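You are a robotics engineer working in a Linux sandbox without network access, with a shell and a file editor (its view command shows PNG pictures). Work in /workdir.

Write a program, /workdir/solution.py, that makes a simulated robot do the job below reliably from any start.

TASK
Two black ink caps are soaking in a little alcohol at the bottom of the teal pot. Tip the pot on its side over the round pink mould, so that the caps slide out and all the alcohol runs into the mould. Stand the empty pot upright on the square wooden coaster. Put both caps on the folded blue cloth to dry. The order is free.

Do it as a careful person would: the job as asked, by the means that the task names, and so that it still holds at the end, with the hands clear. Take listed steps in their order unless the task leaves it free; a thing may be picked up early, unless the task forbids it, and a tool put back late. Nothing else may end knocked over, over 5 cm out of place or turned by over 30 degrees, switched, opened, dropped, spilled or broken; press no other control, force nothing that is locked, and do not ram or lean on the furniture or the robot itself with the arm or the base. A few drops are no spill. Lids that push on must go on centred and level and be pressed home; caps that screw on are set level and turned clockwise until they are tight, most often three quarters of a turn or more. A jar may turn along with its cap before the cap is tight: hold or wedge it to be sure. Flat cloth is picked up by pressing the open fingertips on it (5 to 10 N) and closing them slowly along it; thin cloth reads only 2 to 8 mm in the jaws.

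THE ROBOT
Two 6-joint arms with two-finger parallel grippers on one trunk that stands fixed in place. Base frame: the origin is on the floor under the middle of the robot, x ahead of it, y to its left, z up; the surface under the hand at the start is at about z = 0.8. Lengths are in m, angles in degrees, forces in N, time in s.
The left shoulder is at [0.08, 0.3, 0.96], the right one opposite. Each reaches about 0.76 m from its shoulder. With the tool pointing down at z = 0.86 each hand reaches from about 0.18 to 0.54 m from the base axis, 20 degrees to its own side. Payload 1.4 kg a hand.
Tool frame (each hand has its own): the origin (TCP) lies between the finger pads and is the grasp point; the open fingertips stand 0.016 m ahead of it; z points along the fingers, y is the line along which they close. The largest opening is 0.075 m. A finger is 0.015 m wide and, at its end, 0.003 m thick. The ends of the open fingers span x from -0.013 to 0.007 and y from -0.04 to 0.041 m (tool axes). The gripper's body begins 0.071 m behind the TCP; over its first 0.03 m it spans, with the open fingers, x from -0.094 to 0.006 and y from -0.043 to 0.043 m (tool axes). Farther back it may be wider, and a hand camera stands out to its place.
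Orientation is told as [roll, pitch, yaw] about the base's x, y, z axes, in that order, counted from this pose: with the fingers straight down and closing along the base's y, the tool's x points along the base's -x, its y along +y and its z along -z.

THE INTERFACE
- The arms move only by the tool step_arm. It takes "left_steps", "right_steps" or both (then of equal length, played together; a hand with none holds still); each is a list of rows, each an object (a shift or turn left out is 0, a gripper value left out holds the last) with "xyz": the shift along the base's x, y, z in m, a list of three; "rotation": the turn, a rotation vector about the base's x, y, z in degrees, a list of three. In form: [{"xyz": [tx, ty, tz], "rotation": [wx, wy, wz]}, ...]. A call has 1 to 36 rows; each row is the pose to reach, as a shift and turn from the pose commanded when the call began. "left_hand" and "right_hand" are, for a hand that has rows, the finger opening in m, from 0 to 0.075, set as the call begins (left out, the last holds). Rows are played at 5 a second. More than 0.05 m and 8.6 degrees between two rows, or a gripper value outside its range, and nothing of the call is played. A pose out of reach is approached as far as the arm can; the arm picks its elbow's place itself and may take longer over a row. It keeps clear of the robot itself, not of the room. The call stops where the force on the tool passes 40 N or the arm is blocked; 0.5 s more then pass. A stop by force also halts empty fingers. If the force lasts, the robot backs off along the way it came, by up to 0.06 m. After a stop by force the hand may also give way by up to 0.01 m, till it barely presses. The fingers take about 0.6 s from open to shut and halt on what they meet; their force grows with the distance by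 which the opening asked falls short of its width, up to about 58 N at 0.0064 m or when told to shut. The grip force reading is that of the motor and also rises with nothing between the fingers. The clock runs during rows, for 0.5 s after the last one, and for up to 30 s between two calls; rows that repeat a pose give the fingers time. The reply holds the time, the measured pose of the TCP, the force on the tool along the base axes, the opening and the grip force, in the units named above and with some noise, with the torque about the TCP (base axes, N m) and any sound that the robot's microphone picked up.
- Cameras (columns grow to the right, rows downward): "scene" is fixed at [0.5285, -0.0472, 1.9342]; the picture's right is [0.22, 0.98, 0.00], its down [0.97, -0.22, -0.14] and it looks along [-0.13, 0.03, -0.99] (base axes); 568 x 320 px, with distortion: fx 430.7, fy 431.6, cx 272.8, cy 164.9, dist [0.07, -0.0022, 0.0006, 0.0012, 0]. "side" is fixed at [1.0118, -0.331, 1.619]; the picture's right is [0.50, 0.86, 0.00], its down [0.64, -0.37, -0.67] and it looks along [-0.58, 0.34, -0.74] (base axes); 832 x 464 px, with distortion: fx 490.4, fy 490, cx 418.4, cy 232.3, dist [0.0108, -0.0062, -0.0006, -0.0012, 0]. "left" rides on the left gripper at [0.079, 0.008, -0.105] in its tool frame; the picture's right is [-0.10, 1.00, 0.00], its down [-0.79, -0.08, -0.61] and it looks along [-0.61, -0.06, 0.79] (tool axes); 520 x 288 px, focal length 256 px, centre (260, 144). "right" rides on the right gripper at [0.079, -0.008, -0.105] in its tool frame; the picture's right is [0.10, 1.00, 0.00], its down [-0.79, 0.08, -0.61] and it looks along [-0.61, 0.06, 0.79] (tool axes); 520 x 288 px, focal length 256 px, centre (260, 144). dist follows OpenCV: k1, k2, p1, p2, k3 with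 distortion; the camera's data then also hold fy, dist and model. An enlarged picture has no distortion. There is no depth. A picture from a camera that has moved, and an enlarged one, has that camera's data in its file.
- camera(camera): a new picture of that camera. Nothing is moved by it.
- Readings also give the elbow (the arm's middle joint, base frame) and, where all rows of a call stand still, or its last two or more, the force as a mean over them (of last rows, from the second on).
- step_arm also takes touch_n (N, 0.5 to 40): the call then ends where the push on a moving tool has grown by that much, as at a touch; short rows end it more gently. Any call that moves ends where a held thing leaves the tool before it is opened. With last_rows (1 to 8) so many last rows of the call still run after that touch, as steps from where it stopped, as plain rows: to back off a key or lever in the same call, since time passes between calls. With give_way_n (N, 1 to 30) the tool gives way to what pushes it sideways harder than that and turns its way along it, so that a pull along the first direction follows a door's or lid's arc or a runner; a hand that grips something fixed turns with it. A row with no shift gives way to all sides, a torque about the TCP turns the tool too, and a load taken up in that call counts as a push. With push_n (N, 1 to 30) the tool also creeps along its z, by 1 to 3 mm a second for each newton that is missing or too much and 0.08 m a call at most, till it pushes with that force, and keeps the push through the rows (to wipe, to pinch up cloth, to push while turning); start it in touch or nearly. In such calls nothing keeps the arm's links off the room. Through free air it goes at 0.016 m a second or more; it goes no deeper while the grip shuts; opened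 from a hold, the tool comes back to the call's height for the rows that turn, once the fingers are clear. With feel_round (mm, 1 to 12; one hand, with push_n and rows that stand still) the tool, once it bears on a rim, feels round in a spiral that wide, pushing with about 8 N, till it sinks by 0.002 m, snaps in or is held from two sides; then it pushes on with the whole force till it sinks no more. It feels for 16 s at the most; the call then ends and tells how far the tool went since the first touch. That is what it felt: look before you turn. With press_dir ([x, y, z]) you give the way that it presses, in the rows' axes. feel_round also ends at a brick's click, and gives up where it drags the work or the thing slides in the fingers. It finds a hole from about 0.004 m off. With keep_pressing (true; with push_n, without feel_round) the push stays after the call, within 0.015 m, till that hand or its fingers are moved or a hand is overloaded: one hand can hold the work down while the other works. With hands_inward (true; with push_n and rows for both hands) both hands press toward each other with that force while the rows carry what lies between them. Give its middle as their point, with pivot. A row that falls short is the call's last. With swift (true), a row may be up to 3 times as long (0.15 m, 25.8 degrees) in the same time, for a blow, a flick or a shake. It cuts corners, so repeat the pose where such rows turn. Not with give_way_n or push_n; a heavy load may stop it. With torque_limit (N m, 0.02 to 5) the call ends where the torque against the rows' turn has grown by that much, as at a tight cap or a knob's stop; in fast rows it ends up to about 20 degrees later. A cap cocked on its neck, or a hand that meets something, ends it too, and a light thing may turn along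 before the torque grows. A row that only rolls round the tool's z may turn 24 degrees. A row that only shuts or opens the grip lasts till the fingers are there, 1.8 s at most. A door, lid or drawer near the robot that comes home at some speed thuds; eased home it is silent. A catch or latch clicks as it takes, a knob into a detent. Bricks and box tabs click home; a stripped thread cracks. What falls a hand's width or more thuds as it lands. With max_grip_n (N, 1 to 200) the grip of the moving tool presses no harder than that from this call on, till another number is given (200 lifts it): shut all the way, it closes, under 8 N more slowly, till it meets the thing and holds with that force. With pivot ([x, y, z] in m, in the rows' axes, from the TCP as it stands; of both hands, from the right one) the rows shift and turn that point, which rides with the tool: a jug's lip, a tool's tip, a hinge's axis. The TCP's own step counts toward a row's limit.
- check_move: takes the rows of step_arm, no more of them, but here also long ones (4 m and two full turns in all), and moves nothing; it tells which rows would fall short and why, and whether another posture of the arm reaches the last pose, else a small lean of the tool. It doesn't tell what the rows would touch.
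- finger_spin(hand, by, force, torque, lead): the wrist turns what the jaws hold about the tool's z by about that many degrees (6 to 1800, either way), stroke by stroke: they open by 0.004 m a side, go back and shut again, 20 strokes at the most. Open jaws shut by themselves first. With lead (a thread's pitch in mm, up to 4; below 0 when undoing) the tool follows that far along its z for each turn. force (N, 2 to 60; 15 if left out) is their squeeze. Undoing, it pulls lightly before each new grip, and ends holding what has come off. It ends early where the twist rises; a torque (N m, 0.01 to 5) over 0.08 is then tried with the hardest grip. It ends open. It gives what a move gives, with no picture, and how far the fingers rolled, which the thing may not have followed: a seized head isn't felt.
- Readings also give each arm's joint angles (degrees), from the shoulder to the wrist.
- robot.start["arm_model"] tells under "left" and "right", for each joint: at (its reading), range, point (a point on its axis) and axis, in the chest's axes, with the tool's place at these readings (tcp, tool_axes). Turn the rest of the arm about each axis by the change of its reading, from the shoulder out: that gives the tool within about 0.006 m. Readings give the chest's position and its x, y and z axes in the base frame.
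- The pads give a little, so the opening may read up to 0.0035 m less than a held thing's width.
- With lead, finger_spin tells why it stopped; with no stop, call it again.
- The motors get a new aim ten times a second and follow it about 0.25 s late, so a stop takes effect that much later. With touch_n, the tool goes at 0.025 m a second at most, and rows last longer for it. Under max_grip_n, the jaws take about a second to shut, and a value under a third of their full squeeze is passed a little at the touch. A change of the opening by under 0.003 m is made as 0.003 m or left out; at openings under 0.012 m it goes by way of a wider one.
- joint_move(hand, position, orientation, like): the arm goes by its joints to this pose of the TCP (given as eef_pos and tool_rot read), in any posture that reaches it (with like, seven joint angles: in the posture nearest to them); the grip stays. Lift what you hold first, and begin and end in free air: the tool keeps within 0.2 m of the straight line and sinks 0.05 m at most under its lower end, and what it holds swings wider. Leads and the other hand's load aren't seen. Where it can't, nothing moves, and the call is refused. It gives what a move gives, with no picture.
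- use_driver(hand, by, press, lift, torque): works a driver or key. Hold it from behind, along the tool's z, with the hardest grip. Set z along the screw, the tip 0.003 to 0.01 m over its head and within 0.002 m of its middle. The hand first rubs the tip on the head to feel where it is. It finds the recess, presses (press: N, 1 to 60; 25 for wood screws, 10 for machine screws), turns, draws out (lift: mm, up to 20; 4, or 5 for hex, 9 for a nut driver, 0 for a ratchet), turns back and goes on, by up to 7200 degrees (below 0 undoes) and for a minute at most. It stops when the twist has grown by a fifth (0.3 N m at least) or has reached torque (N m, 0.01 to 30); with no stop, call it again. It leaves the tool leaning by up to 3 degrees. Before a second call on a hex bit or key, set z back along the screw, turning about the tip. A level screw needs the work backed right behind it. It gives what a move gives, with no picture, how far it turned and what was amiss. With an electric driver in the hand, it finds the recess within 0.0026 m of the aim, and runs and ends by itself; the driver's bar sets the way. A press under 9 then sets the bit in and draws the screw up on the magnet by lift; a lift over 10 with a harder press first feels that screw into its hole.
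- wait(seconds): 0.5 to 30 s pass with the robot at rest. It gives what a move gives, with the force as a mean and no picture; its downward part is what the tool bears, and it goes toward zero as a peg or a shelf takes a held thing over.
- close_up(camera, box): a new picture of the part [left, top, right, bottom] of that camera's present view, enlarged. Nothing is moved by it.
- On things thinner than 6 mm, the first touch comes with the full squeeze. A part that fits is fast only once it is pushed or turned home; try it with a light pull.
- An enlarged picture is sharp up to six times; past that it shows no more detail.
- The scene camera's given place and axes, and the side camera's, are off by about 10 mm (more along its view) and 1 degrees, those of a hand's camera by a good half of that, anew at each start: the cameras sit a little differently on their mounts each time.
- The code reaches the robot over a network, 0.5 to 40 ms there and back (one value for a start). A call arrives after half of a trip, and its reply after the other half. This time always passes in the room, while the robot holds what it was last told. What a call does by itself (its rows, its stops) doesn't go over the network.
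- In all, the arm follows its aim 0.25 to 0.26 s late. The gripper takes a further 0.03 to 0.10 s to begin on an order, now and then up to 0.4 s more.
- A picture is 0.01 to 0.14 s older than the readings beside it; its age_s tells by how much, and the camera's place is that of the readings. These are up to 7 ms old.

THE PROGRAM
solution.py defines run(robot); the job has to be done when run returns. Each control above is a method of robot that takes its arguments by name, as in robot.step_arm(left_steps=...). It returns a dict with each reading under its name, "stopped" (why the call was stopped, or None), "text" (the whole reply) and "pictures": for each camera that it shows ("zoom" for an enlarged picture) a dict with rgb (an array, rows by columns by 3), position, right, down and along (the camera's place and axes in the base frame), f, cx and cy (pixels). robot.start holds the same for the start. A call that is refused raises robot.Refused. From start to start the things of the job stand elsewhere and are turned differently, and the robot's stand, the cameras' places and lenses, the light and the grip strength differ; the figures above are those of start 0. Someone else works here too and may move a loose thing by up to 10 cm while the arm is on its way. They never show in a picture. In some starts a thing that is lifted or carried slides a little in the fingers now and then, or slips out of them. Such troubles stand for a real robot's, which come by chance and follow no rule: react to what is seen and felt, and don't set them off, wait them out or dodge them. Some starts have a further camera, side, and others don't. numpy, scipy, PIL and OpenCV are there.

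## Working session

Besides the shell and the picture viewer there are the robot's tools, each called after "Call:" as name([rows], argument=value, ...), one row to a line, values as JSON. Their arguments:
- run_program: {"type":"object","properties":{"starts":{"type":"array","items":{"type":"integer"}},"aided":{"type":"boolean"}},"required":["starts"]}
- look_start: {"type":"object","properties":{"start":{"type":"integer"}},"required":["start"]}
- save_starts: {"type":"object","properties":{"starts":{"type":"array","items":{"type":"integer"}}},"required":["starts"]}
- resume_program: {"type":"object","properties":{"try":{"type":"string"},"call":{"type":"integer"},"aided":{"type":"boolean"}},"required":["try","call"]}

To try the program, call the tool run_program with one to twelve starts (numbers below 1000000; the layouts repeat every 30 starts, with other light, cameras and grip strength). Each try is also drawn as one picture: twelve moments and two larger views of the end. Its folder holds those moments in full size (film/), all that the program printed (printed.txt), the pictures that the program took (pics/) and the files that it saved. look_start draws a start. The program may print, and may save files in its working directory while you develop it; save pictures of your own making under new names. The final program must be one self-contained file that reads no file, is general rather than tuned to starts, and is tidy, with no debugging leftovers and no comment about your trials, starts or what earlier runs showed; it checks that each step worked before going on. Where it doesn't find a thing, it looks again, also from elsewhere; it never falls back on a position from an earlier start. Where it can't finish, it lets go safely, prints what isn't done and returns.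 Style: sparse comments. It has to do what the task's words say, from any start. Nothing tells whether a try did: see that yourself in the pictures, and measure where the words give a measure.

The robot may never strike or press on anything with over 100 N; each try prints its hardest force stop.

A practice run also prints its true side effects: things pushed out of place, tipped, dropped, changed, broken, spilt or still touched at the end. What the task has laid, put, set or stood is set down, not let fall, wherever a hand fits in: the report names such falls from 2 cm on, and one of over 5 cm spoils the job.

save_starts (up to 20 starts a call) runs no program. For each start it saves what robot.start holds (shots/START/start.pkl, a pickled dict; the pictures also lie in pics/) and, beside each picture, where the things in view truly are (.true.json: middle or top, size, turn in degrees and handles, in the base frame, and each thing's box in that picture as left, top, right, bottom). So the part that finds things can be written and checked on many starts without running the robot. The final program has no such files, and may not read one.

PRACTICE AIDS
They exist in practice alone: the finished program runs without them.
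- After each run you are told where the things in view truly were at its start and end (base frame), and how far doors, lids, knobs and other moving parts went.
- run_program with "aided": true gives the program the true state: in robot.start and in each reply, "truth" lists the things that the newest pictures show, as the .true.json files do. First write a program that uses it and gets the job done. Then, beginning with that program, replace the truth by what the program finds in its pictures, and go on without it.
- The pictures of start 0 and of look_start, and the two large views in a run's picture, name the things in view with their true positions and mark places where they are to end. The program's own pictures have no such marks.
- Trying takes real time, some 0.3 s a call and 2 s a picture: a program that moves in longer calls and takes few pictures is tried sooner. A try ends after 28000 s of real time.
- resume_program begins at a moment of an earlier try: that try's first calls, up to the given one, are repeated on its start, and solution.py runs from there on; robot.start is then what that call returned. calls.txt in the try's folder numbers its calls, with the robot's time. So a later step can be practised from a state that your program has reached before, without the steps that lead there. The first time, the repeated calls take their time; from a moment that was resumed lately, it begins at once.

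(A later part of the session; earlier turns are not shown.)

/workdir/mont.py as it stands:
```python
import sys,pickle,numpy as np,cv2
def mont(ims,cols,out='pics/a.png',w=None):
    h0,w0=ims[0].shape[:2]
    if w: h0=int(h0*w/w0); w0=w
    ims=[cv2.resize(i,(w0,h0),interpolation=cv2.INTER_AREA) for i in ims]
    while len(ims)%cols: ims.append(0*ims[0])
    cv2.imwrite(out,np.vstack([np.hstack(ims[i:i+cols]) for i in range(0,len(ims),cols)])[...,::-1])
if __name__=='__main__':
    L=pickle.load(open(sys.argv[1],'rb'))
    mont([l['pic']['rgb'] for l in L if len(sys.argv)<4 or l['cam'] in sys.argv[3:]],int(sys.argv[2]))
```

View /workdir/pics/a.png

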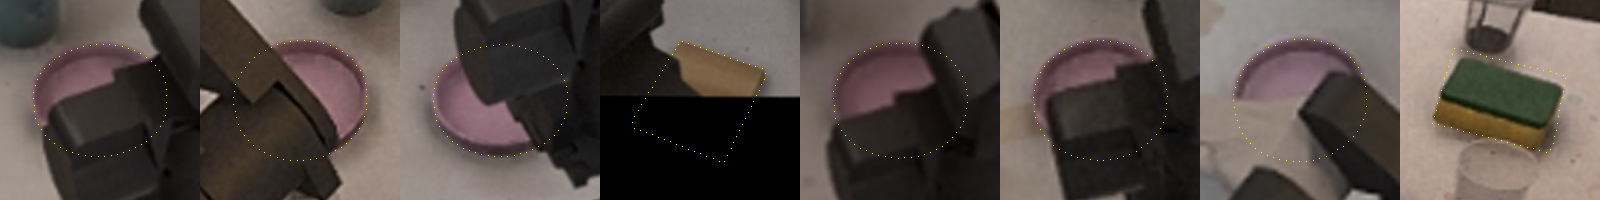

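```bash
cd /workdir && ls && cat src/a_head.py && cat src/b_vision.py
```

```text
D.pkl
base.py
cs.py
gv.py
kin.py
mont.py
pics
plan.py
runs
shots
solution.py
src
srch.py
start0
t1.py
t10.py
t2.py
t3.py
t4.py
t5.py
t6.py
t7.py
t8.py
t9.py
tab.py
vis.py
"""Tip the teal pot out over the pink mould, stand it on the coaster, lay the caps on the cloth.

Lengths are in m and angles in degrees unless a comment says otherwise.
"""
from collections import namedtuple

import cv2
import numpy as np
from scipy.ndimage import map_coordinates
from scipy.spatial.transform import Rotation

TABLE = 0.8
UP = np.array([0.0, 0.0, 1.0])
WORK_AREA = np.array([[0.2, -0.55], [0.7, 0.6]])

POT_R, POT_H = 0.034, 0.075
MOULD_R, MOULD_INNER, MOULD_H, MOULD_FLOOR = 0.0522, 0.0485, 0.014, 0.004
COASTER_SIDE, COASTER_H = 0.1, 0.012
CLOTH_H = 0.02
CAP_R, CAP_SKIRT, CAP_TIP_R, CAP_H = 0.011, 0.016, 0.006, 0.034

Pose = namedtuple("Pose", "p r")
Body = namedtuple("Body", "colour radius height points")


class Stuck(Exception):
    """The job cannot go on."""


# ---------------------------------------------------------------- geometry

def unit(v):
    return v / np.maximum(np.linalg.norm(v, axis=-1, keepdims=True), 1e-12)


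def turn(vector):
    v = np.asarray(vector, float)
    return Rotation.from_rotvec(v.reshape(-1, 3), degrees=True).as_matrix().reshape(v.shape + (3,))


def turn_vector(matrix):
    return Rotation.from_matrix(matrix).as_rotvec(degrees=True)


def about(axis, angle):
    return turn(np.asarray(angle, float)[..., None] * np.eye(3)["xyz".index(axis)])


def apply(pose, points):
    return pose.p[..., None, :] + points @ np.swapaxes(pose.r, -1, -2)


def compose(a, b):
    return Pose(a.p + (a.r @ b.p[..., None])[..., 0], a.r @ b.r)


def inverse(a):
    return Pose(-a.r.T @ a.p, a.r.T)


def shifted(pose, by):
    return Pose(pose.p + by, pose.r)


def on_table(xy, height=0.0):
    return np.array([xy[0], xy[1], TABLE + height])


def gap(a, b):
    return float(np.hypot(a[0] - b[0], a[1] - b[1]))


def grid(*axes):
    return [g.ravel() for g in np.meshgrid(*axes, indexing="ij")]


def prism(radius, low, high, sides=48):
    a = (np.arange(sides) + 0.5) * 2 * np.pi / sides
    return np.array([[radius * np.cos(t), radius * np.sin(t), z] for z in (low, high) for t in a])


BODIES = {
    "mould": Body("pink", MOULD_R, MOULD_H, prism(MOULD_R, 0, MOULD_H)),
    "pot": Body("teal", POT_R, POT_H, prism(POT_R, 0, POT_H)),
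    "coaster": Body("wood", COASTER_SIDE / 2, COASTER_H,
                    prism(COASTER_SIDE / np.sqrt(2), 0, COASTER_H, 4)),
}


# ---------------------------------------------------------------- arm model

DOWN = np.diag([-1.0, 1.0, -1.0])
UPPER_ARM, FOREARM, ELBOW_BEND, WRIST_LINK = 0.264, 0.2522, 13.8, 0.074
WRIST = np.array([-0.044, 0.0, -0.1663])
JOINT_LOW = np.array([-148, -88, 22, -88, -88, -118.0])
JOINT_HIGH = np.array([148, 118, 175, 88, 88, 118.0])
OPEN, TIP_AHEAD = 0.075, 0.016
LENS = np.array([0.079, 0.0, -0.105])


def shoulder(side):
    return np.array([0.06, 0.3 * side, 0.96])


def forward(joints, side):
    q = np.radians(joints)
    upper, pitch = q[..., 1], q[..., 1:4].sum(-1)
    fore = upper + q[..., 2] - np.radians(ELBOW_BEND)
    r = (about("z", joints[..., 0]) @ about("y", np.degrees(pitch))
         @ about("x", -joints[..., 4]) @ about("z", joints[..., 5]))
    out = 0.02 + UPPER_ARM * np.sin(upper) + FOREARM * np.sin(fore) + WRIST_LINK * np.sin(pitch)
    rise = UPPER_ARM * np.cos(upper) + FOREARM * np.cos(fore) + WRIST_LINK * np.cos(pitch)
    wrist = np.stack([out * np.cos(q[..., 0]), out * np.sin(q[..., 0]), rise], -1)
    return Pose(shoulder(side) + wrist - r @ WRIST, r)


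def joints_for(pose, side):
    """Elbow-up solution; out of reach shows as an elbow angle under its range."""
    w = pose.p + pose.r @ WRIST - shoulder(side)
    pan = np.arctan2(w[..., 1], w[..., 0])
    radial = np.stack([np.cos(pan), np.sin(pan), 0 * pan], -1)
    x, z = pose.r[..., 0], pose.r[..., 2]
    swing = np.arcsin(np.clip((z * np.cross(UP, radial)).sum(-1), -1, 1))
    pitch = np.arctan2((z * radial).sum(-1), z[..., 2]) % (2 * np.pi)
    out = np.hypot(w[..., 0], w[..., 1]) - 0.02 - WRIST_LINK * np.sin(pitch)
    rise = w[..., 2] - WRIST_LINK * np.cos(pitch)
    c = (out ** 2 + rise ** 2 - UPPER_ARM ** 2 - FOREARM ** 2) / (2 * UPPER_ARM * FOREARM)
    bend = np.arccos(np.clip(c, -1, 1))
    upper = np.arctan2(out, rise) - np.arctan2(FOREARM * np.sin(bend), UPPER_ARM + FOREARM * np.cos(bend))
    elbow = bend + np.radians(ELBOW_BEND) - 5 * np.maximum(c - 1, 0)
    x0 = radial * np.cos(pitch)[..., None] - UP * np.sin(pitch)[..., None]
    roll = np.arctan2((x * np.cross(z, x0)).sum(-1), (x * x0).sum(-1))
    return np.degrees(np.stack([pan, upper, elbow, pitch - upper - elbow, swing, roll], -1))


def slack(joints):
    return np.minimum(joints - JOINT_LOW, JOINT_HIGH - joints).min(-1)


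def hand_outline(width=OPEN):
    """Outermost points of fingers, body, wrist and camera in the tool frame."""
    half = width / 2
    one_side = [(0.007, half + 0.003, TIP_AHEAD), (-0.009, half + 0.003, TIP_AHEAD),
                (-0.05, half + 0.015, -0.035), (0.007, half + 0.022, -0.06),
                (-0.095, half + 0.022, -0.05), (-0.095, 0.043, -0.1), (0.006, 0.043, -0.1),
                (0.096, 0.018, -0.107), (0.079, 0.018, -0.123), (0.079, 0.018, -0.09)]
    points = np.array(one_side)
    return np.vstack([points, points * [1, -1, 1], prism(0.05, -0.21, -0.15, 8) + WRIST * [1, 0, 0]])


HAND = hand_outline()


def lowest(pose, points=HAND):
    return pose.p[..., 2] + (pose.r[..., 2, :] @ points.T).min(-1) - TABLE


# ---------------------------------------------------------------- vision

Fit = namedtuple("Fit", "pose information cover")


class View:
    """A picture with its camera pose and colours taken relative to the table top."""

    def __init__(self, picture, camera):
        self.rgb, self.camera = picture["rgb"], camera
        self.lens = np.array([[picture["f"], 0, picture["cx"] - 0.5],
                              [0, picture.get("fy", picture["f"]), picture["cy"] - 0.5],
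                              [0, 0, 1]])
        if "dist" in picture:
            self.rgb = cv2.undistort(self.rgb, self.lens, np.array(picture["dist"], float))
        self.size = np.array(self.rgb.shape[1::-1])
        soft = np.log(cv2.GaussianBlur(self.rgb.astype(np.float32), (0, 0), 1.0) + 4)
        tone = np.dstack([soft[..., 0] - soft[..., 1], soft[..., 2] - soft[..., 1], soft[..., 1]])
        red, blue, light = np.moveaxis(tone - self._table_tone(tone), -1, 0)
        self.light = light
        self.colour = {
            "teal": np.min([-red - 0.07, 0.04 - 0.5 * red - blue, blue + 0.12], 0),
            "pink": np.min([red - 0.11, blue - 0.03, 0.08 + 0.6 * red - blue], 0),
            "wood": np.min([red - 0.06, -blue - 0.15, light + 1.3], 0),
            "blue": np.min([-red - 0.18, blue - 0.25], 0),
            "bare": np.min([0.07 - abs(red), 0.1 - abs(blue), light + 0.4], 0),
        }

    def _table_tone(self, tone):
        rows, columns = np.mgrid[0:self.size[1]:4, 0:self.size[0]:4]
        spot = self.on_level(np.stack([columns, rows], -1), TABLE)
        t = tone[::4, ::4]
        grey = (abs(t[..., 0] - 0.05) < 0.17) & (abs(t[..., 1] + 0.04) < 0.14) & (t[..., 2] > 3.9)
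        table = grey & (abs(spot[..., 0] - 0.5) < 0.2) & (abs(spot[..., 1]) < 0.55)
        t = t[table if table.sum() > 200 else grey]
        return np.median(t, 0) if len(t) else np.array([0.05, -0.04, 4.9])

    def project(self, points):
        q = (points - self.camera.p) @ self.camera.r @ self.lens.T
        return q[..., :2] / np.maximum(q[..., 2:], 1e-3)

    def rays(self, pixels):
        q = np.concatenate([pixels, np.ones(pixels.shape[:-1] + (1,))], -1)
        return unit(q @ np.linalg.inv(self.lens).T @ self.camera.r.T)

    def on_level(self, pixels, z):
        d = self.rays(pixels)
        return self.camera.p + d * ((z - self.camera.p[2]) / np.minimum(d[..., 2:], -1e-3))

    def scale(self, point):
        """Pixels per metre at a point."""
        return self.lens[0, 0] / np.linalg.norm(point - self.camera.p)

    def framed(self, pixels, border=0):
        return ((pixels >= border) & (pixels <= self.size - 1 - border)).all(-1)

    def sample(self, image, pixels, outside=0.0):
        return map_coordinates(image.astype(np.float32), [pixels[..., 1], pixels[..., 0]],
                               order=1, cval=outside)

    def blobs(self, colour):
        mask = cv2.morphologyEx((self.colour[colour] > 0).astype(np.uint8), cv2.MORPH_OPEN, np.ones((3, 3)))
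        _, _, stats, middles = cv2.connectedComponentsWithStats(mask)
        return [(middles[i], stats[i, 4]) for i in 1 + np.argsort(-stats[1:, 4])[:8]]


def silhouette(view, body, pose, count=140):
    """Body points spread along its outline, with their pixels and outward normals."""
    pixels = view.project(apply(pose, body.points))
    hull = cv2.convexHull(pixels.astype(np.float32), returnPoints=False)[:, 0]
    a, b = hull, np.roll(hull, -1)
    step = pixels[b] - pixels[a]
    length = np.maximum(np.linalg.norm(step, axis=1), 1e-9)
    ends = np.cumsum(length)
    along = (np.arange(count) + 0.5) * ends[-1] / count
    i = np.searchsorted(ends, along)
    share = ((along - ends[i]) / length[i] + 1)[:, None]
    points = body.points[a[i]] * (1 - share) + body.points[b[i]] * share
    return points, view.project(apply(pose, points)), unit(step[i, ::-1] * [1, -1])


def best_overlap(view, body, pose, shifts):
    """The shift at which the body's outline best covers its colour, and the share covered."""
    middle = UP * body.height / 2
    rim = silhouette(view, body, pose, 28)[0] - middle
    inner = apply(pose, middle + np.vstack([0.88 * rim, 0.55 * rim[::2], 0.2 * rim[::7]]))
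    outer = apply(pose, middle + 1.2 * rim)
    inner, outer = (view.project(p + shifts[:, None]) for p in (inner, outer))
    mask = view.colour[body.colour] > 0
    cover = view.sample(mask, inner).mean(1)
    score = cover - 0.7 * view.sample(mask, outer).mean(1) - view.sample(view.colour["bare"] > 0, inner).mean(1)
    best = np.flatnonzero(score > score.max() - 0.01)
    best = best[np.linalg.norm(shifts[best] - shifts[best].mean(0), axis=1).argmin()]
    return shifted(pose, shifts[best]), cover[best], score[best]


def find_edges(view, colour, pixels, normals, reach):
    """Distance along each normal to the body's edge, and whether there is one."""
    steps = np.arange(-reach - 8, reach + 4.1, 0.5)
    across = normals[:, None, None, ::-1] * [1, -1] * np.array([-1.0, 0, 1])[:, None]
    at = pixels[:, None, None] + steps[:, None, None] * normals[:, None, None] + across
    rgb = np.stack([view.sample(view.rgb[..., k], at).mean(-1) for k in range(3)], -1)
    tint = view.sample(view.colour[colour], at).mean(-1)
    k = np.arange(16, len(steps) - 8)
    inside = np.max([tint[:, k - j] for j in range(4, 17 if colour == "teal" else 7)], 0)
    slope = np.linalg.norm(rgb[:, k + 2] - rgb[:, k - 2], axis=-1)
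    weight = slope * np.clip(inside - tint[:, k + 4], 0, 0.15) * (inside > 0) * (tint[:, k + 6] < 0)
    j = np.clip((weight * np.exp(-(steps[k] / reach) ** 2)).argmax(1), 1, len(k) - 2)
    n = np.arange(len(j))
    before, peak, after = slope[n, j - 1], slope[n, j], slope[n, j + 1]
    offset = steps[k[j]] + 0.5 * np.clip((before - after) / np.minimum(2 * (before - 2 * peak + after), -1e-9), -1, 1)
    edge = pixels + offset[:, None] * normals
    hidden = view.sample(view.light, edge + 3 * normals) < -1.1
    return offset, (weight[n, j] > 0) & (peak > 4) & view.framed(edge, 4) & ~hidden


def fit_outline(view, body, pose, spread, frame=np.eye(3)):
    """Fit the outline to the picture's edges; spread is the prior in mm and degrees along frame."""
    middle = UP * body.height / 2
    axes = np.kron(np.eye(2), frame)
    prior = axes @ np.diag(1.0 / np.square(spread)) @ axes.T
    total = np.zeros(6)
    pixel = view.scale(pose.p) * 0.001
    for reach in np.maximum(np.array([7, 5, 3.5, 2.5, 2, 2]) * min(pixel, 1.3), 2).round():
        points, pixels, normals = silhouette(view, body, pose)
        offset, found = find_edges(view, body.colour, pixels, normals, reach)
        world, arms = apply(pose, points), (points - middle) @ pose.r.T
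        nudges = [1e-3 * e for e in np.eye(3)] + [np.cross(np.radians(e), arms) for e in np.eye(3)]
        jacobian = np.stack([((view.project(world + 0.1 * d) - pixels) * normals).sum(1) * 10 for d in nudges], 1)
        x = np.zeros(6)
        for width in np.linspace(reach, reach / 4, 6):
            weight = found / (1 + ((offset - jacobian @ x) / width) ** 2) ** 2
            information = 1.5 * (jacobian.T * weight) @ jacobian
            x = np.linalg.solve(information + prior, 1.5 * (jacobian.T * weight) @ offset - prior @ total)
        total += x
        r = turn(x[3:]) @ pose.r
        pose = Pose(pose.p + x[:3] / 1000 + (pose.r - r) @ middle, r)
    return Fit(pose, information, float(np.mean(found & (abs(offset - jacobian @ x) < 0.9))))


def in_work_area(point):
    return bool(np.all((point[:2] > WORK_AREA[0]) & (point[:2] < WORK_AREA[1])))


def find_body(view, name, expected=None, level=0.0, unsure=1.0):
    """The best fit of an upright body in the picture, or None."""
    body = BODIES[name]
    starts = [] if expected is None else [expected]
    for middle, area in view.blobs(body.colour):
        spot = view.on_level(middle, TABLE + level + body.height / 2)
        full = np.pi * (body.radius * view.scale(spot)) ** 2
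        if in_work_area(spot) and 0.08 < area / full < 3.5 and all(gap(spot, s) > 0.03 for s in starts):
            starts.append(spot)
    x, y = grid(*[np.linspace(-0.06, 0.06, 31)] * 2)
    shifts = np.stack([x, y, 0 * x], 1)
    fits = []
    for start in starts[:4]:
        yaws = range(0, 90, 15) if name == "coaster" else [0]
        tries = [best_overlap(view, body, Pose(on_table(start, level), about("z", a)), shifts) for a in yaws]
        pose, cover, score = max(tries, key=lambda t: t[2])
        if cover > 0.15 and score > 0.1:
            tilt = 0.5 + 3 * unsure
            fit = fit_outline(view, body, pose, [30, 30, 2 + 12 * unsure, tilt, tilt, 30])
            fits.append((fit.cover + score, fit))
    fit = max(fits, key=lambda f: f[0])[1] if fits else None
    return fit if fit and fit.cover > 0.3 and in_work_area(fit.pose.p) else None
```

```bash
cd /workdir && cat base.py && cat plan.py && cat solution.py && cat t10.py && cat t9.py
```

```text
import numpy as np, pickle, cv2
from scipy.spatial.transform import Rotation as Ro
R0=np.diag([-1.,1,-1])
def rot(ax,a): return Ro.from_euler(ax,a,degrees=True).as_matrix()
def proj(c,p):
    d=np.array(p)-c['position']; z=d@c['along']
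    return c['cx']+c['f']*(d@c['right'])/z, c['cy']+c['f']*(d@c['down'])/z
LOG=open('log.txt','w',buffering=1)
class B:
    def __init__(s,robot):
        s.r=robot; s.o=robot.start; s.log=[]; s.moves=[]
    def pose(s,h):
        return np.array(s.o[h+'_eef_pos']), Ro.from_euler('xyz',s.o[h+'_tool_rot'],degrees=True).as_matrix()@R0
    def path(s,h,poses,hold=2,step=0.03,ang=6,**kw):
        P,R=s.pose(h); rows=[]; p0,r0=P,R
        for p,r in poses:
            rv=Ro.from_matrix(r@r0.T).as_rotvec(degrees=True); d=np.array(p)-p0
            n=int(max(np.linalg.norm(d)/step,np.linalg.norm(rv)/ang))+1
            for i in range(n):
                t=(i+1)/n
                rows.append((p0+d*t,Ro.from_rotvec(rv*t,degrees=True).as_matrix()@r0))
            p0,r0=np.array(p),r
        rows+=[rows[-1]]*hold
        while rows:
            ch,rows=rows[:36],rows[36:]
            s.o=s.r.step_arm(**{h+'_steps':[{'xyz':list(p-P),'rotation':list(Ro.from_matrix(r@R.T).as_rotvec(degrees=True))} for p,r in ch]},**kw)
            s.moves.append((h,ch[-1][0]-P,ch[-1][1]@R.T,s.pose(h),s.o['stopped'],s.o[h+'_wrist_force']))
            P,R=ch[-1]
            if s.o['stopped']: print('STOP',s.o['stopped']); break
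        P,R=s.pose(h)
        print(file=LOG,*(h,'err',((P-p0)*1000).round(1),Ro.from_matrix(R@r0.T).as_rotvec(degrees=True).round(1),'F',s.o[h+'_wrist_force'],'w',s.o[h+'_gripper_width'],s.o[h+'_joint angles']))
    def go(s,h,p,r,n=1,**kw):
        for i in range(n): s.path(h,[(p,r)],**kw)
    def snap(s,cam,tag=''):
        o=s.r.camera(camera=cam)
        s.log.append(dict(cam=cam,tag=tag,pic=o['pictures'][cam],truth=o.get('truth'),o={k:v for k,v in s.o.items() if k not in('pictures','truth')}))
        return o
    def zoom(s,cam,p,r,tag=''):
        c=s.r.start['pictures'][cam]; u,v=proj(c,p); r=r*c['f']/np.linalg.norm(c['position']-p)
        o=s.r.close_up(camera=cam,box=[int(u-r*1.78),int(v-r),int(u+r*1.78),int(v+r)])
        s.log.append(dict(cam=cam,tag=tag,pic=o['pictures']['zoom'],truth=o.get('truth'),o={k:v for k,v in s.o.items() if k not in('pictures','truth')}))
        return o
    def save(s): pickle.dump(s.moves,open('moves.pkl','wb')); pickle.dump(s.log,open('log.pkl','wb'))
def thing(truth,n): return [t for t in truth if t['name']==n]
def Rz(a): return Ro.from_rotvec(np.asarray(a,float)[...,None]*[0,0,1.],degrees=True).as_matrix() if np.ndim(a)<2 else Rz(np.ravel(a)).reshape(*np.shape(a),3,3)
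def Ry(a): return Ro.from_rotvec(np.asarray(a,float)[...,None]*[0,1.,0],degrees=True).as_matrix()
def pour_plan(mould,al,hg,thetas,zlip,side=-1):
    G,F=np.meshgrid(np.arange(-180,180,4.),np.arange(-180,180,4.),indexing='ij')
    H=hull(0.068); Rg=Ry(-al)@R0; tg=np.array([0,0,hg])
    RG,RF=Rz(G),Rz(F); st=[]
    for th,zl in zip(thetas,zlip):
        Rd=RG@Ry(th); Rp=Rd@RF
        lip=np.array([*mould[:2],0.8+zl])-0.018*RG[...,0]
        P=lip-Rd@np.array([0.034,0,0.075])+Rp@tg; R=Rp@Rg
        q=ik(P,R,side); m=margin(q)
        cl=(P[...,2,None]+R[...,2,:]@H.T).min(-1)-0.8
        cost=np.exp(np.clip((12-m)/4,-20,20))+np.exp(np.clip((0.015-cl)/0.004,-20,20))
        st.append((P,R,q,m,cl,cost))
    J=st[0][5]; back=[]
    sh=[(a,b) for a in range(-3,4) for b in range(-3,4)]
    for k in range(1,len(st)):
        c=np.stack([np.roll(J,s,(0,1))+((st[k][2]-np.roll(st[k-1][2],s,(0,1)))**2).sum(-1)/400+0.02*(s[0]**2+s[1]**2) for s in sh])
        back.append(c.argmin(0)); J=c.min(0)+st[k][5]
    i=np.array(np.unravel_index(J.argmin(),J.shape)); out=[]
    for k in range(len(st)-1,-1,-1):
        out.append([x[tuple(i)] for x in st[k]]+[G[tuple(i)],F[tuple(i)]])
        if k: i=(i-sh[back[k-1][tuple(i)]])%len(G)
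    return out[::-1]
import numpy as np
from scipy.spatial.transform import Rotation as Ro
R0=np.diag([-1.,1,-1])
L1,L2,OFF,L3=0.264,0.2522,13.8,0.074
WT=np.array([-0.044,0,-0.1663])
LO=np.array([-148,-88,14,-88,-88,-118.]); HI=np.array([173,118,175,88,88,118.])
def ik(P,R,side=-1):
    W=P+R@WT-np.array([0.06,0.3*side,0.96])
    q1=np.arctan2(W[...,1],W[...,0]); r=np.hypot(W[...,0],W[...,1])-0.02
    er=np.stack([np.cos(q1),np.sin(q1),0*q1],-1); et=np.stack([-np.sin(q1),np.cos(q1),0*q1],-1)
    z=R[...,:,2]
    zr=(z*er).sum(-1); zt=(z*et).sum(-1)
    q5=np.arcsin(np.clip(zt,-1,1)); pitch=np.arctan2(zr,z[...,2])%(2*np.pi)
    a=r-L3*np.sin(pitch); b=W[...,2]-L3*np.cos(pitch)
    d=np.hypot(a,b); c=(d*d-L1*L1-L2*L2)/(2*L1*L2)
    e=np.arccos(np.clip(c,-1,1))
    q2=np.arctan2(a,b)-np.arctan2(L2*np.sin(e),L1+L2*np.cos(e))
    q3=e+np.radians(OFF)-np.maximum(c-1,0)*5
    q4=pitch-q2-q3
    x0=er*np.cos(pitch)[...,None]+np.array([0,0,-1.])*np.sin(pitch)[...,None]
    y0=np.cross(z,x0)
    x=R[...,:,0]
    q6=np.arctan2((x*y0).sum(-1),(x*x0).sum(-1))
    return np.degrees(np.stack([q1,q2,q3,q4,q5,q6],-1))
def margin(q): return np.minimum(q-LO,HI-q).min(-1)
def hull(w):
    h=w/2; pts=[]
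    for s in(-1,1):
        pts+=[(0.007,s*(h+.003),.016),(-.008,s*(h+.003),.016),(0.007,s*(h+.022),-.058),(-.094,s*(h+.022),-.058),(-.094,s*.043,-.1),(0.006,s*.043,-.1),(0.006,s*(h+.022),-.07),(-.094,s*(h+.022),-.07)]
    for a in np.arange(8)*np.pi/4:
        pts+=[(-.044+.035*np.cos(a),.035*np.sin(a),-.13),(-.044+.05*np.cos(a),.05*np.sin(a),-.19)]
    for s in (-1,1):
        pts+=[(.079+.017,-.008+s*.012,-.107),(.079,-.008+s*.012,-.125),(.079,-.008+s*.012,-.09)]
    return np.array(pts)

def fk(q,side=-1):
    q=np.radians(q); a=q[...,1]; b=a+q[...,2]-np.radians(OFF); p=q[...,1:4].sum(-1)
    R=(Ro.from_euler('ZYX',np.stack([q[...,0],p,-q[...,4]],-1))*Ro.from_rotvec(q[...,5:6]*[0,0,1.])).as_matrix()
    r=0.02+L1*np.sin(a)+L2*np.sin(b)+L3*np.sin(p); z=L1*np.cos(a)+L2*np.cos(b)+L3*np.cos(p)
    return np.stack([0.06+r*np.cos(q[...,0]),0.3*side+r*np.sin(q[...,0]),0.96+z],-1)-R@WT,R
import numpy as np, pickle, cv2
from scipy.spatial.transform import Rotation as Ro
R0=np.diag([-1.,1,-1])
def rot(ax,a): return Ro.from_euler(ax,a,degrees=True).as_matrix()
def proj(c,p):
    d=np.array(p)-c['position']; z=d@c['along']
    return c['cx']+c['f']*(d@c['right'])/z, c['cy']+c['f']*(d@c['down'])/z
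LOG=open('log.txt','w',buffering=1)
class B:
    def __init__(s,robot):
        s.r=robot; s.o=robot.start; s.log=[]; s.moves=[]
    def pose(s,h):
        return np.array(s.o[h+'_eef_pos']), Ro.from_euler('xyz',s.o[h+'_tool_rot'],degrees=True).as_matrix()@R0
    def path(s,h,poses,hold=2,step=0.03,ang=6,**kw):
        P,R=s.pose(h); rows=[]; p0,r0=P,R
        for p,r in poses:
            rv=Ro.from_matrix(r@r0.T).as_rotvec(degrees=True); d=np.array(p)-p0
            n=int(max(np.linalg.norm(d)/step,np.linalg.norm(rv)/ang))+1
            for i in range(n):
                t=(i+1)/n
                rows.append((p0+d*t,Ro.from_rotvec(rv*t,degrees=True).as_matrix()@r0))
            p0,r0=np.array(p),r
        rows+=[rows[-1]]*hold
        while rows:
            ch,rows=rows[:36],rows[36:]
            s.o=s.r.step_arm(**{h+'_steps':[{'xyz':list(p-P),'rotation':list(Ro.from_matrix(r@R.T).as_rotvec(degrees=True))} for p,r in ch]},**kw)
            s.moves.append((h,ch[-1][0]-P,ch[-1][1]@R.T,s.pose(h),s.o['stopped'],s.o[h+'_wrist_force']))
            P,R=ch[-1]
            if s.o['stopped']: print('STOP',s.o['stopped']); break
        P,R=s.pose(h)
        print(file=LOG,*(h,'err',((P-p0)*1000).round(1),Ro.from_matrix(R@r0.T).as_rotvec(degrees=True).round(1),'F',s.o[h+'_wrist_force'],'w',s.o[h+'_gripper_width'],s.o[h+'_joint angles']))
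    def go(s,h,p,r,n=1,**kw):
        for i in range(n): s.path(h,[(p,r)],**kw)
    def snap(s,cam,tag=''):
        o=s.r.camera(camera=cam)
        s.log.append(dict(cam=cam,tag=tag,pic=o['pictures'][cam],truth=o.get('truth'),o={k:v for k,v in s.o.items() if k not in('pictures','truth')}))
        return o
    def zoom(s,cam,p,r,tag=''):
        c=s.r.start['pictures'][cam]; u,v=proj(c,p); r=r*c['f']/np.linalg.norm(c['position']-p)
        o=s.r.close_up(camera=cam,box=[int(u-r*1.78),int(v-r),int(u+r*1.78),int(v+r)])
        s.log.append(dict(cam=cam,tag=tag,pic=o['pictures']['zoom'],truth=o.get('truth'),o={k:v for k,v in s.o.items() if k not in('pictures','truth')}))
        return o
    def save(s): pickle.dump(s.moves,open('moves.pkl','wb')); pickle.dump(s.log,open('log.pkl','wb'))
def thing(truth,n): return [t for t in truth if t['name']==n]
def Rz(a): return Ro.from_rotvec(np.asarray(a,float)[...,None]*[0,0,1.],degrees=True).as_matrix() if np.ndim(a)<2 else Rz(np.ravel(a)).reshape(*np.shape(a),3,3)
def Ry(a): return Ro.from_rotvec(np.asarray(a,float)[...,None]*[0,1.,0],degrees=True).as_matrix()
def pour_plan(mould,al,hg,thetas,zlip,side=-1):
    G,F=np.meshgrid(np.arange(-180,180,4.),np.arange(-180,180,4.),indexing='ij')
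    H=hull(0.068); Rg=Ry(-al)@R0; tg=np.array([0,0,hg])
    RG,RF=Rz(G),Rz(F); st=[]
    for th,zl in zip(thetas,zlip):
        Rd=RG@Ry(th); Rp=Rd@RF
        lip=np.array([*mould[:2],0.8+zl])-0.018*RG[...,0]
        P=lip-Rd@np.array([0.034,0,0.075])+Rp@tg; R=Rp@Rg
        q=ik(P,R,side); m=margin(q)
        cl=(P[...,2,None]+R[...,2,:]@H.T).min(-1)-0.8
        cost=np.exp(np.clip((12-m)/4,-20,20))+np.exp(np.clip((0.015-cl)/0.004,-20,20))
        st.append((P,R,q,m,cl,cost))
    J=st[0][5]; back=[]
    sh=[(a,b) for a in range(-3,4) for b in range(-3,4)]
    for k in range(1,len(st)):
        c=np.stack([np.roll(J,s,(0,1))+((st[k][2]-np.roll(st[k-1][2],s,(0,1)))**2).sum(-1)/400+0.02*(s[0]**2+s[1]**2) for s in sh])
        back.append(c.argmin(0)); J=c.min(0)+st[k][5]
    i=np.array(np.unravel_index(J.argmin(),J.shape)); out=[]
    for k in range(len(st)-1,-1,-1):
        out.append([x[tuple(i)] for x in st[k]]+[G[tuple(i)],F[tuple(i)]])
        if k: i=(i-sh[back[k-1][tuple(i)]])%len(G)
    return out[::-1]
DQ=np.array([-1.5,0.4,0.3,1.1,1.5,5.0])
def rd(P,R): return fk(ik(P,R)-DQ)
def run(robot):
    b=B(robot); T=robot.start['truth']; h='right'
    pot=np.array(thing(T,'tool pot')[0]['centre']); pot[2]=0.8
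    m=np.array(thing(T,'coaster mould')[0]['centre']); m[2]=0.8
    P,R=b.pose('left'); b.go('left',P+[-0.05,0.12,0.08],R)
    P,R=b.pose(h); b.go(h,P+[0,0,0.06],R)
    az=20; al=60; hg=0.055
    e=rot('z',az)[:,0]; Rg=rot('z',az)@rot('y',-al)@R0
    b.go(h,*rd(pot-0.08*e+[0,0,0.11],Rg))
    b.go(h,*rd(pot-0.07*e+[0,0,hg+0.005],Rg),3); b.snap(h)
    b.go(h,*rd(pot-0.035*e+[0,0,hg],Rg),2); b.snap(h)
    b.go(h,*rd(pot+[0,0,hg],Rg),2); b.snap(h)
    b.path(h,[b.pose(h)],right_hand=0.0,max_grip_n=35,hold=8)
    o=b.snap(h); print(thing(o['truth'],'tool pot'),b.o['right_gripper_width'],b.o['right_gripper_force'])
    b.go(h,*rd(pot+[0,0,hg+0.04],Rg),2)
    th=np.array([0,15,30,45,60,70,80,90,95,100,105,110,115,120,125,130])
    zl=np.interp(th,[0,30,60,90,115,130],[0.115,0.10,0.065,0.034,0.034,0.05])
    for t,p in zip(th,pour_plan(m,al,hg,th,zl)):
        b.go(h,*rd(p[0],p[1]),2 if t in(0,60) else 1,ang=3)
        if t>=45:
            o=b.zoom('scene',m+[0,0,0.03],0.09,str(t))
            print(t,b.o['time_s'],[(x['name'][:4],x['centre'],x['tilt']) for x in o['truth'] if x['name'] in('tool pot','ink bottle cap') and np.linalg.norm(np.array(x['centre'])-m)<0.15],[l for l in b.o['text'].split('\n') if 'sound' in l or 'hear' in l])
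            if t in(90,110): b.snap(h)
    P,R=b.pose(h); b.go(h,P+[0,0,0.03],R)
    o=b.zoom('scene',m+[0,0,0.03],0.09); print([x for x in o['truth'] if np.linalg.norm(np.array(x['centre'])-m)<0.15])
    b.save()
import pickle,json,time,sys
exec(open('src/a_head.py').read()+open('src/b_vision.py').read())
np.set_printoptions(precision=1,suppress=True,linewidth=200)
from mont import mont
def cam(c): return Pose(np.array(c['position']),np.array([c['right'],c['down'],c['along']]).T)
N={'mould':'coaster mould','pot':'tool pot','coaster':'wooden coaster'}
def draw(v,n,fit,z=2):
    pts,px,_=silhouette(v,BODIES[n],fit.pose,60)
    c=px.mean(0); r=max(np.ptp(px,axis=0))*0.75; k=200/(2*r)
    im=cv2.warpAffine(v.rgb,np.array([[k,0,100-k*c[0]],[0,k,100-k*c[1]]]),(200,200),flags=cv2.INTER_CUBIC)
    for p in px: cv2.circle(im,tuple(np.round((p-c)*k+100).astype(int)),0,(255,255,0),-1)
    return im
if __name__=='__main__':
  ims=[]; t0=time.time(); S={n:[] for n in N}
  for s in range(40):
    st=pickle.load(open(f'shots/{s}/start.pkl','rb'))
    T={t['name']:t for c in('scene','side') for t in json.load(open(f'shots/{s}/pics/000_{c}.true.json'))['things']}
    for c in('scene','side'):
        v=View(st['pictures'][c],cam(st['pictures'][c])); E={}
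        for n in N:
            f=find_body(v,n)
            if f is None: print(s,c,n,'none'); continue
            mid=f.pose.p+f.pose.r[:,2]*BODIES[n].height/2
            E[n]=(v.on_level(v.project(mid),T[N[n]]['centre'][2])-T[N[n]]['centre'])*1000,f
        m=np.median([e[0] for e in E.values()],0)
        for n,(e,f) in E.items():
            S[n].append([np.linalg.norm(e-m),np.linalg.norm(e),f.cover,f.pose.p[2]*1000-800])
            if np.linalg.norm(e-m)>9 or f.cover<0.45: print(s,c,n,e,m,round(f.cover,2)); ims.append(draw(v,n,f))
  for n in N: print(n,len(S[n]),np.percentile(S[n],[5,50,95],axis=0).T)
  print(time.time()-t0); mont(ims[:24],8)
from vis import *
import pickle
np.set_printoptions(precision=1,suppress=True,linewidth=200)
from scipy.spatial.transform import Rotation as Ro
R0=np.diag([-1.,1,-1])
def tips(grey):
    out=[]
    for c0,c1 in((60,245),(275,460)):
        g=cv2.resize(grey[70:200,c0:c1].astype(np.float32),None,fx=4,fy=4,interpolation=cv2.INTER_CUBIC)
        dark=np.percentile(g,8); light=np.median(g[:160])
        n,lab,st,_=cv2.connectedComponentsWithStats((g<0.5*(dark+light)).astype(np.uint8))
        v,u=np.nonzero(lab==1+st[1:,4].argmax())
        top=v<v.min()+8
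        out.append([(u[top].mean()+0.5)/4-0.5+c0,v.min()/4-0.5+70])
    return np.array(out)
A={'left':[],'right':[]}
for s in range(40):
    st=pickle.load(open(f'shots/{s}/start.pkl','rb'))
    for h in A:
        c=st['pictures'][h]; A[h].append(np.r_[tips(c['rgb'].max(-1)).ravel(),c['f']])
for h in A:
    a=np.array(A[h]); print(h,np.percentile(a,[0,16,50,84,100],axis=0).T)
FIT={(1,'right'):[1.7,0.4,1.2,0.3,0.1,0.1],(1,'left'):[0.4,5,-1.4,.1,-.6,-.2],(2,'right'):[-2.7,0,6.9,.2,.1,0],(2,'left'):[6.6,-.2,-1.5,.2,-.5,0],(3,'right'):[1.5,2.1,-4.8,-.2,1,-.2],(3,'left'):[3.3,2.3,-.3,-.3,-.1,0],(4,'right'):[6.9,4.5,-7.4,-.5,.2,-.2],(4,'left'):[-2.8,-2.5,2.1,-.8,-.7,.1]}
for (s,h),x in FIT.items():
    L=[l for l in pickle.load(open(f'runs/006_start{s}/log.pkl','rb')) if l['cam']==h]
    t=tips(np.max([l['pic']['rgb'].max(-1) for l in L[:5]],0)); l=L[0]; v=View(l['pic'])
    P=np.array(l['o'][h+'_eef_pos']); R=Ro.from_euler('xyz',l['o'][h+'_tool_rot'],degrees=True).as_matrix()@R0
    e=R.T@(v.eye-P); d=Ro.from_rotvec(x[3:],degrees=True).apply(v.ray(t)@R); e2=e+np.array(x[:3])/1000
    p=e2+d*((0.016-e2[2])/d[:,2])[:,None]
    print(s,h,t.ravel(),p.ravel()*1000,e*1000)
print((v.axes@R).round(4).tolist())
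```

```bash
cd /workdir && cat t4.py && cat mont.py && python3 -c "
import pickle
from mont import mont
L=pickle.load(open('runs/007_start1/log.pkl','rb'))
print([(i,l['cam'],l['tag']) for i,l in enumerate(L)])
mont([L[i]['pic']['rgb'] for i in (0,1,3,9,14,19)],3,w=520)
print(L[19]['truth'][:3])
print(L[19]['o'].keys())
print(L[19]['pic'].keys())
"
```

```text
from vis import *
from kin import *
import pickle,sys
np.set_printoptions(precision=1,suppress=True,linewidth=200)
D=pickle.load(open('D.pkl','rb'))
exec(open('t3.py').read().split("for mode")[0].split("D=pickle.load(open('D.pkl','rb'))")[1])
class V(View):
    def __init__(s,l): s.K=l['K']; s.eye=l['eye']; s.axes=l['axes']
for (s,h),L in D.items():
    side=-1 if h=='right' else 1
    P=np.array([l['P'] for l in L]); R=np.array([l['R'] for l in L]); q=ik(P,R,side)
    c=np.array([l['c'] for l in L])+[0,0,0.007]
    f0=np.array([l['f']+0.007*l['ax'] for l in L]); a0=np.array([l['ax'] for l in L])
    S=[]
    for l,f,a in zip(L,f0,a0):
        v=V(l)
        def r(x):
            ax=unit(a+np.radians([x[3],x[4],0])); return outside(v,cylinder(f+x[:3]/1000-0.007*ax,ax,MOULD_R,MOULD_H),l['pts'])
        r0=r(np.zeros(5)); ok=abs(r0)<1
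        J=np.stack([(r(0.3*e)-r(-0.3*e))/0.6 for e in np.eye(5)],1)[ok]
        C=np.linalg.inv(J.T@J/ok.sum()*20/0.3**2+1e-4*np.eye(5))
        S.append(C)
    S=np.array(S); Wt=np.linalg.cholesky(np.linalg.inv(S+np.diag([.7,.7,.7,.3,.3])**2)).transpose(0,2,1)
    ax=np.einsum('nji,nj->ni',R,a0); f=np.einsum('nji,nj->ni',R,f0-P)
    cam=np.array([0.079,0.008*side,-0.105]); lv=levers(q,side)
    for mode in (0,1):
        def res(x):
            Pt,Rt=fk(q+x[:6]+mode*lv*x[12:18],side)
            Rm=Ro.from_rotvec(x[9:12],degrees=True)
            ft=Rm.apply(f-cam)*(1+x[18]/100)+cam+x[6:9]/1000
            e=(Pt+np.einsum('nij,nj->ni',Rt,ft)-c)*1000
            a=np.degrees(np.einsum('nij,nj->ni',Rt,Rm.apply(ax))[:,:2])
            return np.c_[e,a]
        def r(x):
            e=np.einsum('nij,nj->ni',Wt,res(x)); n=np.linalg.norm(e,axis=1,keepdims=True)/3
            return np.r_[(e*np.sqrt(np.log1p(n*n))/n).ravel(),x[:6]/3,x[6:9]/4,x[9:12]/0.5,x[12:18]/8,x[18]/1]
        x=least_squares(r,np.zeros(19)).x
        e=res(x)
        Pt,Rt=fk(q+x[:6]+mode*lv*x[12:18],side)
        print(s,h[0],len(L),'med',np.median(abs(e),0),'dq',x[:6],'cam',x[6:9],x[9:12],'sag',x[12:18],x[18].round(1),'tcp',(Pt-P).mean(0)*1000,(Pt-P).std(0)*1000)
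        if (s,h)==(1,'right') and mode==0:
            for i in range(len(L)): print('   ',q[i].round(),e[i],np.sqrt(np.diag(S[i])),len(L[i]['pts']))
import sys,pickle,numpy as np,cv2
def mont(ims,cols,out='pics/a.png',w=None):
    h0,w0=ims[0].shape[:2]
    if w: h0=int(h0*w/w0); w0=w
    ims=[cv2.resize(i,(w0,h0),interpolation=cv2.INTER_AREA) for i in ims]
    while len(ims)%cols: ims.append(0*ims[0])
    cv2.imwrite(out,np.vstack([np.hstack(ims[i:i+cols]) for i in range(0,len(ims),cols)])[...,::-1])
if __name__=='__main__':
    L=pickle.load(open(sys.argv[1],'rb'))
    mont([l['pic']['rgb'] for l in L if len(sys.argv)<4 or l['cam'] in sys.argv[3:]],int(sys.argv[2]))
[(0, 'right', ''), (1, 'right', ''), (2, 'right', ''), (3, 'right', ''), (4, 'scene', '45'), (5, 'scene', '60'), (6, 'scene', '70'), (7, 'scene', '80'), (8, 'scene', '90'), (9, 'right', ''), (10, 'scene', '95'), (11, 'scene', '100'), (12, 'scene', '105'), (13, 'scene', '110'), (14, 'right', ''), (15, 'scene', '115'), (16, 'scene', '120'), (17, 'scene', '125'), (18, 'scene', '130'), (19, 'scene', '')]
[{'name': 'tool pot', 'centre': [0.432, 0.049, 0.917], 'size': [0.068, 0.068, 0.075], 'yaw': 77.0, 'tilt': 131, 'foot_top_z': [0.86, 0.975]}, {'name': 'coaster mould', 'centre': [0.411, 0.06, 0.807], 'size': [0.106, 0.105, 0.014], 'yaw': -178.0, 'tilt': 0, 'foot_top_z': [0.8, 0.814]}, {'name': 'wooden coaster', 'centre': [0.444, -0.211, 0.806], 'size': [0.1, 0.1, 0.012], 'yaw': 172.0, 'tilt': 0, 'foot_top_z': [0.8, 0.812]}]
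dict_keys(['stopped', 'text', 'time_s', 'left_eef_pos', 'left_tool_rot', 'left_wrist_force', 'left_mean force', 'left_moment', 'left_gripper_width', 'left_gripper_force', 'left_joint angles', 'left_elbow', 'right_eef_pos', 'right_tool_rot', 'right_wrist_force', 'right_mean force', 'right_moment', 'right_gripper_width', 'right_gripper_force', 'right_joint angles', 'right_elbow', "right joints allow a turn about the tool's z of", 'chest position', 'chest axes'])
dict_keys(['position', 'right', 'down', 'along', 'f', 'cx', 'cy', 'age_s', 'rgb'])
```

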